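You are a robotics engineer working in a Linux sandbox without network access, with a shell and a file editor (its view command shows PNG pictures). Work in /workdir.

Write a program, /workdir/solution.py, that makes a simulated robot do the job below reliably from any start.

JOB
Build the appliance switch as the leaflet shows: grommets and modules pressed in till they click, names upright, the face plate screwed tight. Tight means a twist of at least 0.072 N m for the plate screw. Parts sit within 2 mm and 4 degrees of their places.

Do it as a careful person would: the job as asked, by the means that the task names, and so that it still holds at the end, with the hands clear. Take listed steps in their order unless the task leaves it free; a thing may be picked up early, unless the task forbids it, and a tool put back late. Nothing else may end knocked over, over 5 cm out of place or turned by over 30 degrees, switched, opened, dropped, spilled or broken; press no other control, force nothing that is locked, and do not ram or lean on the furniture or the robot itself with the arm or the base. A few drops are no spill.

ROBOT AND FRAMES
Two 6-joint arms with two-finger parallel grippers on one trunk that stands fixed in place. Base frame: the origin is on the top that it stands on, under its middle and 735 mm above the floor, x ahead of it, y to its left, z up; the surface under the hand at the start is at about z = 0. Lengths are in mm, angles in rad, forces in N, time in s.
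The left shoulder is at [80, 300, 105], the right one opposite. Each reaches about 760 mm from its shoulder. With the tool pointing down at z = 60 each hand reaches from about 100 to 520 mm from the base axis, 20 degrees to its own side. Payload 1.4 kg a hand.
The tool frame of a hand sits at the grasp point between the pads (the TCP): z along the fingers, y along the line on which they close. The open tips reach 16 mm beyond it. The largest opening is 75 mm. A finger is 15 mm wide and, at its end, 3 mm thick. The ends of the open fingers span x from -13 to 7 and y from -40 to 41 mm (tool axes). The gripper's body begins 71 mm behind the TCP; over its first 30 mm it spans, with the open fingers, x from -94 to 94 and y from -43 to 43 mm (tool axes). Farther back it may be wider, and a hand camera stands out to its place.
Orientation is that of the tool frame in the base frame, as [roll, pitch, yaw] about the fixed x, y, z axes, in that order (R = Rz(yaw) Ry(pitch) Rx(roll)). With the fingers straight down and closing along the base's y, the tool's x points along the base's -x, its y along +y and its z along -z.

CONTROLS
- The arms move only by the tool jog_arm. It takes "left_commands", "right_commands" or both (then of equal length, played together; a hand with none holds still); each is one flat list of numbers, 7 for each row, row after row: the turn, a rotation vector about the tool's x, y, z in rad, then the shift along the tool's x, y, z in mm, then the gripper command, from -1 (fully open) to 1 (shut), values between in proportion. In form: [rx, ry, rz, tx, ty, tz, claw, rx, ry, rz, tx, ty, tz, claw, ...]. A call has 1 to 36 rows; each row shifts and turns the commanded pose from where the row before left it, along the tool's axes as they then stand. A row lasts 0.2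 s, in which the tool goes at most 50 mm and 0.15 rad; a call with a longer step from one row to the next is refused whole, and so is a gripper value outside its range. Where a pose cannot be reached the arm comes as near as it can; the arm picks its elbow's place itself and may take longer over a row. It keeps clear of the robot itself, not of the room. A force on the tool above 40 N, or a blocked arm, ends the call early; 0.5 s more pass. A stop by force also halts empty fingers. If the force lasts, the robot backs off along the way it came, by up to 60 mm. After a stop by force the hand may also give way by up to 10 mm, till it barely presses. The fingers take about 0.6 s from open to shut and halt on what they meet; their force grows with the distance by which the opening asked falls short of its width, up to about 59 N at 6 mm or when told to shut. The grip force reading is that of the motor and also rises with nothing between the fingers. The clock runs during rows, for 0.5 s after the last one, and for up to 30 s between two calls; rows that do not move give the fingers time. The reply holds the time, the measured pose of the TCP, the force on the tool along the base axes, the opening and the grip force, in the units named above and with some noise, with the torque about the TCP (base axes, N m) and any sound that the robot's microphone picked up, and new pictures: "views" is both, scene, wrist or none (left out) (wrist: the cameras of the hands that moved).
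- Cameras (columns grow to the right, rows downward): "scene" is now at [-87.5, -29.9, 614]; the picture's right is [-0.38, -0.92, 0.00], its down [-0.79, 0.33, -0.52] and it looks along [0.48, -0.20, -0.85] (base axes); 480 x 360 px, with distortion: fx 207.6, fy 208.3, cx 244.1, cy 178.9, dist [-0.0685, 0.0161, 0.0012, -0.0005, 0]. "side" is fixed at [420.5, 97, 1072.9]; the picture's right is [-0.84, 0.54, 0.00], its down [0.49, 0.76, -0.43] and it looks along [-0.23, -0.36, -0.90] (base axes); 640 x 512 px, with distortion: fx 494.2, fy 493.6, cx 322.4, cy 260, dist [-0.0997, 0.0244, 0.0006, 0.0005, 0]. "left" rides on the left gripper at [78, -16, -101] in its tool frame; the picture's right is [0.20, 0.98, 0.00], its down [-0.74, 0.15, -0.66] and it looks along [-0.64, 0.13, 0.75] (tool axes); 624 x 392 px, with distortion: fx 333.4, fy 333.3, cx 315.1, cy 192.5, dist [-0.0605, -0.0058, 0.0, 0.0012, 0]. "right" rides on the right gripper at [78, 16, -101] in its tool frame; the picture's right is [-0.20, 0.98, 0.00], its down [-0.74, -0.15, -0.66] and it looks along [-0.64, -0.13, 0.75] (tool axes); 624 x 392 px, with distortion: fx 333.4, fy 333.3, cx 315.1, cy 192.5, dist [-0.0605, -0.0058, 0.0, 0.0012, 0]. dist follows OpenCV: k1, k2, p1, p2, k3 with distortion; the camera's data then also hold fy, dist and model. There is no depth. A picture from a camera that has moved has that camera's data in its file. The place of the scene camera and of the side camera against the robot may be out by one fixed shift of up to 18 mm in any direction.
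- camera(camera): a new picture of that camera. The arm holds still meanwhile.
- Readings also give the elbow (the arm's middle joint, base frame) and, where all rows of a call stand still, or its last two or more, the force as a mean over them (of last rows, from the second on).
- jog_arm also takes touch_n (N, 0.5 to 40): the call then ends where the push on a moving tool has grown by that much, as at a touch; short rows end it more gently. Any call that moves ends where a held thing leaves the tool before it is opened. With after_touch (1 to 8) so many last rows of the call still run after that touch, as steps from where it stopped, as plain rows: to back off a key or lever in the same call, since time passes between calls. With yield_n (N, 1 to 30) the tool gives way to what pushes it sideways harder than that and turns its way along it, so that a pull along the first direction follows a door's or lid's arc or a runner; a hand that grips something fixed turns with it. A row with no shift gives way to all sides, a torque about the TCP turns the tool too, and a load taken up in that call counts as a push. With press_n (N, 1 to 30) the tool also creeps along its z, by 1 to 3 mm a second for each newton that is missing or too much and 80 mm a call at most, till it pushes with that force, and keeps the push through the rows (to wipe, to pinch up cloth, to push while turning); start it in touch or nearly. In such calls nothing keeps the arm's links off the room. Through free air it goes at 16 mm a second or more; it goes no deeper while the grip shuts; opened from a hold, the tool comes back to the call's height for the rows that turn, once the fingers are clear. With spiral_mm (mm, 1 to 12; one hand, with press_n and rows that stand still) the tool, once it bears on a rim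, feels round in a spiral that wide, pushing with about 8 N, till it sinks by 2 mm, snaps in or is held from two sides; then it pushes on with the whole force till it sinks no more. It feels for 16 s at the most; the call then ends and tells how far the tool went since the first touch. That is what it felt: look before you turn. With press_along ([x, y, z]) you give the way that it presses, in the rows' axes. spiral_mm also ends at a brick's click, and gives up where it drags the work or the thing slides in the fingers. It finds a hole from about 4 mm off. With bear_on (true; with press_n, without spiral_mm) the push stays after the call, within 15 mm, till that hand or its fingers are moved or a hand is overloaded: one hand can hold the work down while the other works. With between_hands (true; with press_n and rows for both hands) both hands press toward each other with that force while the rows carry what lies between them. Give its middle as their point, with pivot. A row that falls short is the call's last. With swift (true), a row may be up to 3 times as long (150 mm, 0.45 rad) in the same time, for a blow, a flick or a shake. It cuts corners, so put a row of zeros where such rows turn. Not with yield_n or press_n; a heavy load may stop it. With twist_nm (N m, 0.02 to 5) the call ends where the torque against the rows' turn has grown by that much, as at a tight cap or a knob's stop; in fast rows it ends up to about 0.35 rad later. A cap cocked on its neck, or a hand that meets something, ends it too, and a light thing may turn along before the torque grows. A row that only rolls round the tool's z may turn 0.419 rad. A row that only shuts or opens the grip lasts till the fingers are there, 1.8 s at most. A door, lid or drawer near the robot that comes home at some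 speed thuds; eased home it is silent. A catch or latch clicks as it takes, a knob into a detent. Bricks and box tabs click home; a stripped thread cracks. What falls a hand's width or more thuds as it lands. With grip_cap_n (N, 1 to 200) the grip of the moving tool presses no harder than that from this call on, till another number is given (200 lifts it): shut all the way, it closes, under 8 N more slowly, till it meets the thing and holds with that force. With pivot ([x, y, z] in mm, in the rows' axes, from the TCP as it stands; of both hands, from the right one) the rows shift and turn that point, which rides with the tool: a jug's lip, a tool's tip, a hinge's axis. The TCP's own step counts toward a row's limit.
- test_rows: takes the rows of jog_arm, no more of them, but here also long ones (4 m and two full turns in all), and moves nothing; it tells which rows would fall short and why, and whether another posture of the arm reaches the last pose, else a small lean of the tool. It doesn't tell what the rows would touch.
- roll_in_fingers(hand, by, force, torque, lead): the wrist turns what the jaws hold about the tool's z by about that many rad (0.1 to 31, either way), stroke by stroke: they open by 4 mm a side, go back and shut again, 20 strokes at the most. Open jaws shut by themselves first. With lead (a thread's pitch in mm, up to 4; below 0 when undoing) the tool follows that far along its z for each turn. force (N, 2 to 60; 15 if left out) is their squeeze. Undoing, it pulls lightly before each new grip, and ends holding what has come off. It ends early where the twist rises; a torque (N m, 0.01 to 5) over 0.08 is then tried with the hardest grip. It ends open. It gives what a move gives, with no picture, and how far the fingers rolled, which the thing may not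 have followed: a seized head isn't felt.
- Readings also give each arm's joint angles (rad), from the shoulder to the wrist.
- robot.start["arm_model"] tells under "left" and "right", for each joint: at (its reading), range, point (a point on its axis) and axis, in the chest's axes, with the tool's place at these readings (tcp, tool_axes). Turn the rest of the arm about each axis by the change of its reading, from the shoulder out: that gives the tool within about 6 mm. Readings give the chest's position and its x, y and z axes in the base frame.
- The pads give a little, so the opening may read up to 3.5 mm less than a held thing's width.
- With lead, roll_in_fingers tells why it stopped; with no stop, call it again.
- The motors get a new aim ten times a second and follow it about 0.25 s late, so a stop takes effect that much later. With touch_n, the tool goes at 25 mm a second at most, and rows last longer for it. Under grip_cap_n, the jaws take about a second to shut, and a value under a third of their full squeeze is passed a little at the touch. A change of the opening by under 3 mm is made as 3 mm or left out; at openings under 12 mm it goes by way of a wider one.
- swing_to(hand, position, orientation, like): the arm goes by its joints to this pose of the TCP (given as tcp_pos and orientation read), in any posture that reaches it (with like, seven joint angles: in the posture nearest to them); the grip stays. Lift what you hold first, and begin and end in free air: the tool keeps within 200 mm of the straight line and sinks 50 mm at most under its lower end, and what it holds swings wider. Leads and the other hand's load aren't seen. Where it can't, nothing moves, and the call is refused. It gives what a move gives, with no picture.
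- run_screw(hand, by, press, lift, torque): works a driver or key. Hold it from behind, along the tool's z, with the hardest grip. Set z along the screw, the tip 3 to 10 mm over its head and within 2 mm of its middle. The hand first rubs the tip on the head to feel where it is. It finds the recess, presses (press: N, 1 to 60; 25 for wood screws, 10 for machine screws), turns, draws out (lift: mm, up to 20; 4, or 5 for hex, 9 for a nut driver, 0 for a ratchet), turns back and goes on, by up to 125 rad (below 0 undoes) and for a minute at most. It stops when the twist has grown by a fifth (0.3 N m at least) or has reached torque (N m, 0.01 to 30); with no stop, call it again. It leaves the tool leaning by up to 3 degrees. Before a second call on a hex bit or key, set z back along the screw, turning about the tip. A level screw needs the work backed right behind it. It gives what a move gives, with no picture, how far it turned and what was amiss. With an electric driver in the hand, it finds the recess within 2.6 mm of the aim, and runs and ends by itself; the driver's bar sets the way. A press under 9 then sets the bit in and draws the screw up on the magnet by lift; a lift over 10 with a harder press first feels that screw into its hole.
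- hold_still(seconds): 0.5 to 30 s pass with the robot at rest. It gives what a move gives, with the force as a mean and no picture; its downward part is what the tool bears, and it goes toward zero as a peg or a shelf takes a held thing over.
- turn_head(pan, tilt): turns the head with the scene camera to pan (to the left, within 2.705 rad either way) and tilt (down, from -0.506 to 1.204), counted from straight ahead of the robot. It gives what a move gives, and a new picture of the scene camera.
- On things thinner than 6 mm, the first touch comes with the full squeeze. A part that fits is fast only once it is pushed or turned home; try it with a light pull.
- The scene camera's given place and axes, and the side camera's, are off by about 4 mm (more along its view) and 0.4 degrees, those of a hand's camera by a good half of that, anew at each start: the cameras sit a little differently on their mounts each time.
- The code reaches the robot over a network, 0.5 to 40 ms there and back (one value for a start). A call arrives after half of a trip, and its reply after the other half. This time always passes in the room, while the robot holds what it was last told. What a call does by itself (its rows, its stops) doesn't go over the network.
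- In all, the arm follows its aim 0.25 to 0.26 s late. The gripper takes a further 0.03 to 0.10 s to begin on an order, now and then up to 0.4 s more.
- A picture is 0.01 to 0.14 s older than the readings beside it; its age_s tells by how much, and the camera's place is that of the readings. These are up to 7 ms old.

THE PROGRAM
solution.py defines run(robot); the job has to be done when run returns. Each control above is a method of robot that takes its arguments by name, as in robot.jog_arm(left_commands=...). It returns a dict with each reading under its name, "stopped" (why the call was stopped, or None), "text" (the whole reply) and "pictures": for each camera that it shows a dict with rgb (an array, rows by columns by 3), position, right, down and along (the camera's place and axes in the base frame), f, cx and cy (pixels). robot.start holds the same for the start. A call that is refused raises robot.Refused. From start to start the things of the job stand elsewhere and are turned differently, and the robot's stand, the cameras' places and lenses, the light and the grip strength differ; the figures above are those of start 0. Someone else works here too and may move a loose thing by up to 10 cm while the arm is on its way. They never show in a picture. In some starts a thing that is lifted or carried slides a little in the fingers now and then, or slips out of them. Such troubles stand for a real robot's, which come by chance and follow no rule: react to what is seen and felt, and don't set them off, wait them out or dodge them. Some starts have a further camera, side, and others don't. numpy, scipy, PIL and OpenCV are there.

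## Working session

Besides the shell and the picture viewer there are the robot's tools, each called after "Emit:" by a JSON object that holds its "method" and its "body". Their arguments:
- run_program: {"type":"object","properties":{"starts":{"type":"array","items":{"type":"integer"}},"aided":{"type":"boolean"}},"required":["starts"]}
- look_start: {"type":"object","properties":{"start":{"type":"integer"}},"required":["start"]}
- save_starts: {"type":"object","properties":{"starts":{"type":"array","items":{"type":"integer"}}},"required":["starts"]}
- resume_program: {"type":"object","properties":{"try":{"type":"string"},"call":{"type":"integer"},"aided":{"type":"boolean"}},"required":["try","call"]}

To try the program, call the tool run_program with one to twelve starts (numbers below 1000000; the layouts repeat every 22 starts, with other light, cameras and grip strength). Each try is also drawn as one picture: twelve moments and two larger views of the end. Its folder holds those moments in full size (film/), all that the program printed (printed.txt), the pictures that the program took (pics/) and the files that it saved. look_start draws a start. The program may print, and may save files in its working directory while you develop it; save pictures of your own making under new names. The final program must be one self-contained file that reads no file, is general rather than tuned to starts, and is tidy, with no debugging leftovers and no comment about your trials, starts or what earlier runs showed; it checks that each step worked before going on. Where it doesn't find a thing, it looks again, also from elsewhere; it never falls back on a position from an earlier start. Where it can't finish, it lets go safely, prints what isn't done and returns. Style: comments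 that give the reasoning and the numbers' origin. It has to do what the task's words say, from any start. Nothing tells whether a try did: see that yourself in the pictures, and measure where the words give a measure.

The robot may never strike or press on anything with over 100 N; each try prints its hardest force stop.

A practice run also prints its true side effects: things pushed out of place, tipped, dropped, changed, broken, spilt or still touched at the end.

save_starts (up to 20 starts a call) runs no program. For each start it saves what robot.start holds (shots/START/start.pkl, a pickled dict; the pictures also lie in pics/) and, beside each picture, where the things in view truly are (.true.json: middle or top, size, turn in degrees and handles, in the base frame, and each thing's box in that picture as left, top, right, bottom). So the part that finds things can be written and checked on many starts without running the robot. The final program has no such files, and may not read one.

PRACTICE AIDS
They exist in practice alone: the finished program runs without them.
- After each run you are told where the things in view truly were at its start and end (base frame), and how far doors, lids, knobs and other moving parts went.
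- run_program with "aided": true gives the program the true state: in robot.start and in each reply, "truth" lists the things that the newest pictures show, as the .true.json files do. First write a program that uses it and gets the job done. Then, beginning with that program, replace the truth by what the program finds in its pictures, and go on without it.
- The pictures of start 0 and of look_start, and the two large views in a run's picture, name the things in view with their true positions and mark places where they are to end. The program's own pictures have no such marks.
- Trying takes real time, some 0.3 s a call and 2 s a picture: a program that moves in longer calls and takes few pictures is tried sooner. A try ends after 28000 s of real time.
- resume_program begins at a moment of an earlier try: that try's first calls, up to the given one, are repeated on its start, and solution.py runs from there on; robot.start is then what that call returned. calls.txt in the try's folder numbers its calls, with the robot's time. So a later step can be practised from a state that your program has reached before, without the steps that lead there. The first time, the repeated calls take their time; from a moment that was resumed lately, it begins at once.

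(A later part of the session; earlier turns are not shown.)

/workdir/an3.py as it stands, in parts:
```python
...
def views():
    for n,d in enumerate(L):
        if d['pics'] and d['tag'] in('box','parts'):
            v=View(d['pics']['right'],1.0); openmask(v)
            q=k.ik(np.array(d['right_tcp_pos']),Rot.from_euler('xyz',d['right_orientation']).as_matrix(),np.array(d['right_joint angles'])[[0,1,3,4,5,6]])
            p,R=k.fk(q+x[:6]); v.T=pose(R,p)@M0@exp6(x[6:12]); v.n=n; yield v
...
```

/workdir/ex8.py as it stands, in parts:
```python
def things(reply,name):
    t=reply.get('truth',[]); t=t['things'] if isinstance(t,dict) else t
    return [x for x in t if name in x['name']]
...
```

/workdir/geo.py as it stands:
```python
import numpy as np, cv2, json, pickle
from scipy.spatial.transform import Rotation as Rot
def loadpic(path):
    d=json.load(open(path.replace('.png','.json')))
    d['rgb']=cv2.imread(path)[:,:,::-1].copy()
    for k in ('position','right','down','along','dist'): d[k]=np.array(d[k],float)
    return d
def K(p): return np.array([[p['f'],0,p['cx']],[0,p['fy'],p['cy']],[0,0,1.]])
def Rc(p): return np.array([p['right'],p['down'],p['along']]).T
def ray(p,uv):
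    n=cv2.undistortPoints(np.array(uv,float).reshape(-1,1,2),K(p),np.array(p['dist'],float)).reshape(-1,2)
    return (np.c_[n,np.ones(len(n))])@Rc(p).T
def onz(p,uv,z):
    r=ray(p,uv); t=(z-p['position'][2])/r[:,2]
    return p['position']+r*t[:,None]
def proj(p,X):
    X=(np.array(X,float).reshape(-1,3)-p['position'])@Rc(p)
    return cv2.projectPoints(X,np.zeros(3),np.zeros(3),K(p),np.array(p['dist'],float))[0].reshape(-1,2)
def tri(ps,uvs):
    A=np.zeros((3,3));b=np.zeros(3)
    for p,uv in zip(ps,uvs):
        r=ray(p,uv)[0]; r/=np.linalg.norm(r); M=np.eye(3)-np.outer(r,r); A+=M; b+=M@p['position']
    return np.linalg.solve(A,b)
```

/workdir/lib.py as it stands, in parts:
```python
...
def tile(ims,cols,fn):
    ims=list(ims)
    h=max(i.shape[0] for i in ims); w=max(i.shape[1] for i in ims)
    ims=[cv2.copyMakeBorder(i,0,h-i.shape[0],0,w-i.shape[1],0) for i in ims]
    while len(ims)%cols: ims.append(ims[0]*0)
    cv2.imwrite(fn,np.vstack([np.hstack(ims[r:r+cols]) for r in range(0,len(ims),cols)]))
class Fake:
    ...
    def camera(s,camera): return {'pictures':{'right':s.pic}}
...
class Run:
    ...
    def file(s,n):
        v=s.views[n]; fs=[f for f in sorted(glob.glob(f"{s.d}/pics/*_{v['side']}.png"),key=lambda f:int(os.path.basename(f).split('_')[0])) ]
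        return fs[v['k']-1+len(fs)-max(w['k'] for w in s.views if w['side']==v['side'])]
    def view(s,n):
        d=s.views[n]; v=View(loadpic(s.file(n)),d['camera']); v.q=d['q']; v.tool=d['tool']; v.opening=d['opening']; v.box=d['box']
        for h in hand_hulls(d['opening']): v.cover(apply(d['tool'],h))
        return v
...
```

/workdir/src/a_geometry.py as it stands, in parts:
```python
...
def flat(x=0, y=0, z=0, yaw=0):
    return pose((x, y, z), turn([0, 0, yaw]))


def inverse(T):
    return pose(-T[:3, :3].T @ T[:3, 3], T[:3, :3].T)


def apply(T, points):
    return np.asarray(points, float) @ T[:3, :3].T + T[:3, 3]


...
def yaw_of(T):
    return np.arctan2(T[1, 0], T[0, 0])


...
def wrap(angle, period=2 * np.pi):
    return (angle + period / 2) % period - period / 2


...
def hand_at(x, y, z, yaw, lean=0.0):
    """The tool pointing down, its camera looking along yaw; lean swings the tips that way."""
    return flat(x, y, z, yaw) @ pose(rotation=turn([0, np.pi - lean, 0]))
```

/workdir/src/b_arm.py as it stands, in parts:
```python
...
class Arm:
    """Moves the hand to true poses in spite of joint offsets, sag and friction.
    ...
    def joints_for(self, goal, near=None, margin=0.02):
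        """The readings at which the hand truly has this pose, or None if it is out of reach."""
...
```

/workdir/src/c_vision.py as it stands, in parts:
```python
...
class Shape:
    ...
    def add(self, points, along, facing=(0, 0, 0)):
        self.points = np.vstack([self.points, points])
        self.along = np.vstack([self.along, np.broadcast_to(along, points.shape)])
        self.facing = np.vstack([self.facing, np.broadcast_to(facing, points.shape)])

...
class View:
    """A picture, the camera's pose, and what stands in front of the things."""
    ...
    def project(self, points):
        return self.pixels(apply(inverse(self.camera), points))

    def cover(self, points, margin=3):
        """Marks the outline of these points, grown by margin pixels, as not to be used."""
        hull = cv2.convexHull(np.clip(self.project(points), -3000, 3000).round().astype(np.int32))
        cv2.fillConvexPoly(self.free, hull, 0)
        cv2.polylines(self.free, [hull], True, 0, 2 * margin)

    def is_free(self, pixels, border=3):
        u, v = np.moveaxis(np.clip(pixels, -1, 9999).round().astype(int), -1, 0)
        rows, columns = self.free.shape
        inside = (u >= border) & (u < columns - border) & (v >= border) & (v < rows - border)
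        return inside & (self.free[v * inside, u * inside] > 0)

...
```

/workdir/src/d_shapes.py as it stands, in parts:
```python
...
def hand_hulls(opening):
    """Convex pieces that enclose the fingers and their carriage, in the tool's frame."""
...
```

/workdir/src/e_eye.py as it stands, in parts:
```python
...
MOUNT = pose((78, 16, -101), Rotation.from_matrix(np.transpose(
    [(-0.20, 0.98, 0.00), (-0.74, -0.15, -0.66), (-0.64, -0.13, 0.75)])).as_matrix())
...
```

```bash
cd /workdir; cat > t9.py <<'E'
from lib import *
import sys
NAMES={'oven':'oven','hob':'hob','hood':'hood','boiling':'tap','fridge':'fridge','freezer':'freezer','dishwasher':'dishes','wine':'wine'}
def truth(n):
    T={}
    for f in glob.glob(f'/workdir/shots/{n%22}/pics/*.true.json'):
        for t in json.load(open(f))['things']: T[(t['name'],tuple(t['centre']))]=t
    return list(T.values())
if __name__=='__main__':
  C={}; t0=None
  for d in sorted(glob.glob('runs/023_start*'),key=lambda d:int(d.split('start')[1])):
    n=int(d.split('start')[1]); r=Run(d); box=r.views[-1]['box']; B=flat(355,-295)@inverse(box); th=pickle.load(open(d+'/things.pkl','rb')); tr=truth(n); t0=t0 or r.real[0]
    out=[]; used=set(); errs=[]
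    for k,T,cs in th:
        T=B@T
        if k in('screw block',"driver's stand"): out.append(f'{k[:6]} {T[:2,3].round()} {np.degrees(yaw_of(T)):.0f}'); continue
        c=[t for t in tr if k in t['name']]; t=min(c,key=lambda t:np.linalg.norm(T[:2,3]-t['centre'][:2])); e=T[:3,3]-[*t['centre'][:2],t['foot_top_z'][0]]
        ey=np.degrees(wrap(yaw_of(T)-np.radians(t['yaw']+90),{'module':2*np.pi,'grommet':1e-9}.get(k,np.pi)))
        if np.linalg.norm(e)>8 or abs(ey)>5: out.append(f'BAD {k} {T[:3,3].round()} {ey:.0f}')
        else: used.add(id(t)); errs.append(np.linalg.norm(e))
        if k=='module': C.setdefault(NAMES[t['name'].split()[0]],[]).append(min(cs,key=np.sum))
    print(n,f'real {r.real[0]-t0:.0f}..{r.real[1]-t0:.0f} box',box[:2,3].round(),'maxerr %.1f'%max(errs),out,'missed',[(t['name'][:9],t['centre'][:2]) for t in tr if id(t) not in used and any(k in t['name'] for k in('module','grommet','yoke','face'))])
  for k,v in C.items(): print(k,np.median(v,0),np.min(v,0),np.max(v,0))
E
python3 t9.py; python3 - <<'E'
import os; os.chdir('/workdir')
from lib import *
r=Run('runs/023_start5'); tile([cv2.imread(r.file(k)) for k in range(8,18)][:9],3,'v/a.png')
E
```

```text
0 real 0..79 box [ 355. -294.] maxerr 4.0 ['BAD module [ 589. -400.    4.] -94', 'screw  [ 479. -467.] -4', 'driver [ 586. -563.] 86', 'screw  [ 531. -413.] 178'] missed []
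1 real -0..76 box [ 358. -300.] maxerr 6.7 ['screw  [ 451. -505.] 176', 'BAD module [ 580. -378.   -8.] -97'] missed []
2 real 51..121 box [ 342. -291.] maxerr 4.7 ['screw  [ 485. -473.] 7', 'driver [ 590. -543.] -1', 'screw  [ 549. -397.] 0'] missed [('boiling t', [192.0, -431.0])]
3 real 29..104 box [ 339. -293.] maxerr 5.7 ['screw  [ 448. -497.] 172', 'screw  [ 533. -370.] 3'] missed []
4 real 48..121 box [ 342. -295.] maxerr 3.6 ['screw  [ 461. -477.] 11'] missed []
5 real 24..99 box [ 353. -300.] maxerr 4.8 ['screw  [ 450. -476.] 169', 'screw  [ 563. -395.] 6', 'driver [ 588. -390.] 10', 'BAD module [ 601. -397.   -8.] -81', 'screw  [ 538. -400.] 5', 'BAD yoke [239. -96.  20.] -0', 'BAD face plate [ 366. -107.   20.] -0'] missed [('grid yoke', [242.0, -69.0])]
6 real 30..105 box [ 353. -293.] maxerr 5.4 ['BAD module [ 253. -654.    3.] 45', 'screw  [ 476. -468.] 165'] missed []
7 real -0..80 box [ 360. -293.] maxerr 4.2 ['screw  [ 457. -488.] 172', 'BAD yoke [ 257. -120.   19.] 0'] missed []
8 real 22..98 box [ 345. -296.] maxerr 5.8 ['screw  [ 469. -528.] 18', 'driver [ 592. -539.] 1', 'BAD module [ 577. -393.   -6.] -82', 'screw  [ 554. -394.] 3', 'BAD yoke [294. -41.  19.] 1'] missed []
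9 real 54..128 box [ 358. -288.] maxerr 4.7 ['screw  [ 455. -483.] 4', 'driver [ 555. -433.] 4', 'screw  [ 603. -445.] -3', 'BAD yoke [ 267. -112.   20.] -0'] missed []
10 real 0..78 box [ 351. -299.] maxerr 5.8 ['screw  [ 464. -471.] 9'] missed []
tap [0.95 0.83 0.41] [0.84 0.69 0.22] [1.   0.97 0.66]
dishes [0.43 0.6  0.47] [0.25 0.45 0.29] [0.63 0.73 0.66]
wine [0.41 0.31 0.55] [0.37 0.26 0.51] [0.47 0.36 0.62]
oven [0.72 0.21 0.19] [0.54 0.2  0.17] [1.23 0.62 1.23]
hood [0.57 0.58 0.59] [0.5  0.51 0.52] [0.91 0.9  0.88]
freezer [0.2 0.2 0.2] [0.16 0.17 0.16] [0.62 0.62 0.64]
hob [0.88 0.5  0.3 ] [0.85 0.44 0.17] [1.   0.76 0.64]
fridge [0.27 0.4  0.66] [0.21 0.31 0.54] [0.36 0.46 0.7 ]
```

View /workdir/v/a.png

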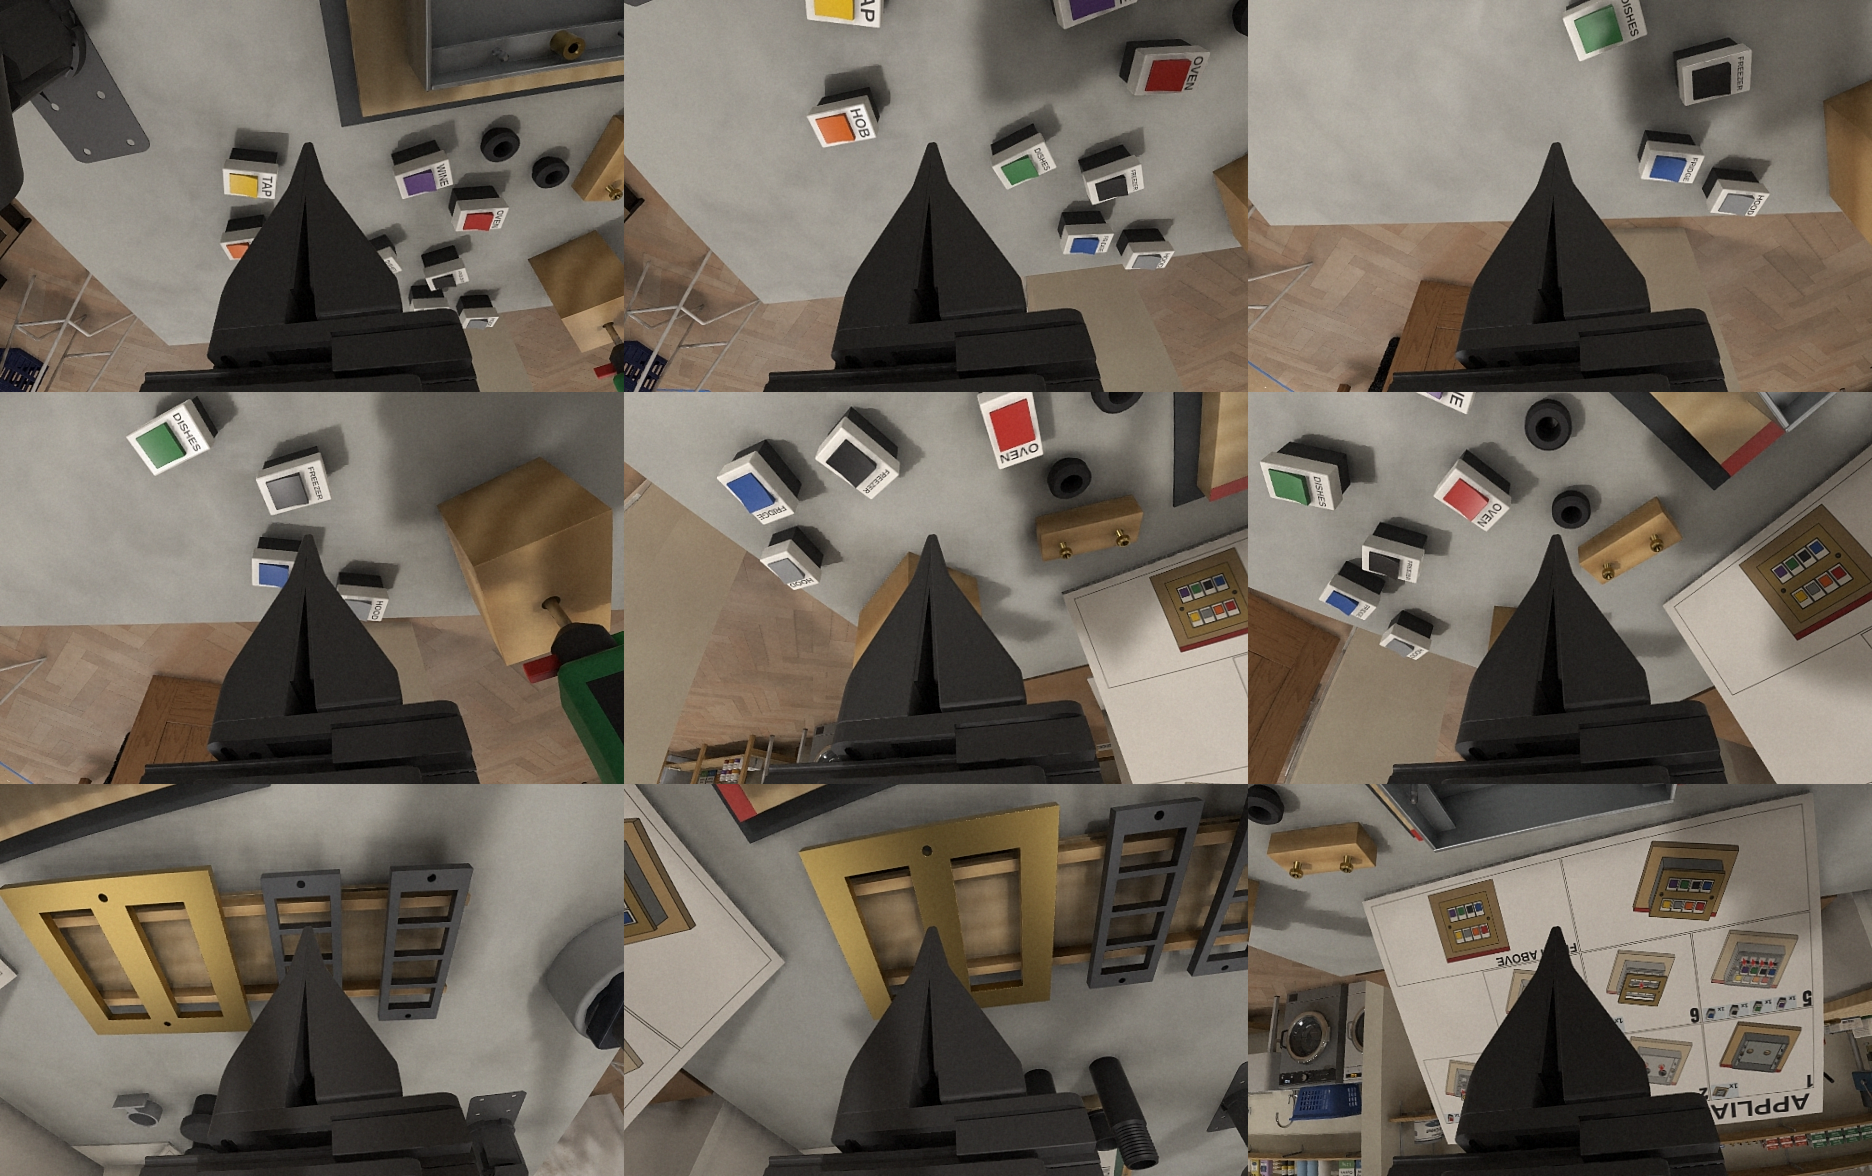

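```bash
cd /workdir; cat > t10.py <<'E'
from lib import *
st=pickle.load(open('shots/2/start.pkl','rb')); arm=Arm(Fake(st),'right'); pic=st['pictures']['right']; box=flat(355,-295)
def cov(T,cells,half,h,far):
    v=View(pic,T@MOUNT)
    for hull in hand_hulls(0): v.cover(apply(T,hull))
    ok=np.linalg.norm(cells-v.camera[:3,3],axis=1)<far
    for d in itertools.product((-half,half),(-half,half),(0,h)): ok&=v.is_free(v.project(cells+d))
    return ok
def grid(x0,x1,y0,y1): return np.array([(x,y,0.) for x in range(x0,x1+1,10) for y in range(y0,y1+1,10)])
M=grid(100,430,-690,-330); M=M[~((M[:,0]>225)&(M[:,1]>-425))]; M=M[np.linalg.norm(M[:,:2]-arm.axis,axis=1)>105]; M=M[np.linalg.norm(M[:,:2]-arm.axis,axis=1)<510]
S=grid(430,520,-660,-570); K=grid(440,500,-540,-450)
C=[]
for x,y,z,yaw,lean in itertools.product(range(-220,40,20),range(-320,-20,20),(110,140),(-1.8,-1.5,-1.2,-.9,-.6,-.3,0),(0,)):
    T=box@hand_at(x,y,z,yaw,lean)
    if np.linalg.norm(T[:2,3]-arm.axis)>338 or arm.joints_for(T,margin=.06) is None: continue
    C.append(((x,y,z,yaw),np.r_[cov(T,M,14,30,335),cov(T,S,25,60,380),cov(T,K,25,20,360)]))
print(len(C),len(M))
A=np.array([c[1] for c in C]); W=np.r_[np.ones(len(M)),np.ones(len(S)+len(K))*1.5]
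def val(n): return (np.minimum(n,1)*3+np.minimum(n,2)*1.5+np.minimum(n,3)*.2)@W
for N in (6,7):
    sel=[]
    for k in range(N): sel.append(int(np.argmax(val(A[sel].sum(0)+A))))
    for it in range(4):
        for k in range(N): sel[k]=int(np.argmax(val(A[sel[:k]+sel[k+1:]].sum(0)+A)))
    n=A[sel].sum(0); print([C[k][0] for k in sel]); 
    for nm,a in (('M',n[:len(M)]),('S',n[len(M):len(M)+len(S)]),('K',n[-len(K):])): print(nm,np.bincount(a)/len(a))
    print(M[n[:len(M)]==0][:20,:2].tolist())
E
python3 t10.py; python3 - <<'E'
import os; os.chdir('/workdir')
from lib import *
ims=[]
for n in range(11):
    r=Run(f'runs/023_start{n}'); v=r.view(17); im=cv2.imread(r.file(17)); ims.append(cv2.rotate(im[0:260,250:624],cv2.ROTATE_180))
tile(ims,4,'v/a.png')
E
```

```text
2096 1004
[(-20, -200, 140, -1.5), (-20, -140, 140, -1.5), (-100, -260, 110, -1.2), (-100, -220, 110, -1.8), (-80, -240, 110, -0.3), (-220, -200, 110, 0)]
M [0.02 0.12 0.5  0.28 0.08 0.  ]
S [0.03 0.33 0.57 0.07]
K [0.   0.09 0.74 0.17]
[[100.0, -440.0], [100.0, -430.0], [100.0, -420.0], [100.0, -410.0], [100.0, -400.0], [110.0, -430.0], [110.0, -420.0], [110.0, -410.0], [110.0, -400.0], [120.0, -430.0], [120.0, -420.0], [120.0, -410.0], [120.0, -400.0], [120.0, -390.0], [130.0, -390.0], [130.0, -380.0], [170.0, -330.0]]
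[(-100, -260, 140, -1.8), (0, -160, 110, -1.5), (-80, -260, 110, -1.2), (-80, -100, 110, -1.8), (-60, -240, 110, -0.3), (-220, -200, 110, 0), (-20, -200, 140, -1.5)]
M [0.   0.06 0.46 0.32 0.12 0.03]
S [0.02 0.14 0.75 0.09]
K [0.  0.1 0.7 0.2]
[[100.0, -690.0], [110.0, -690.0]]
```

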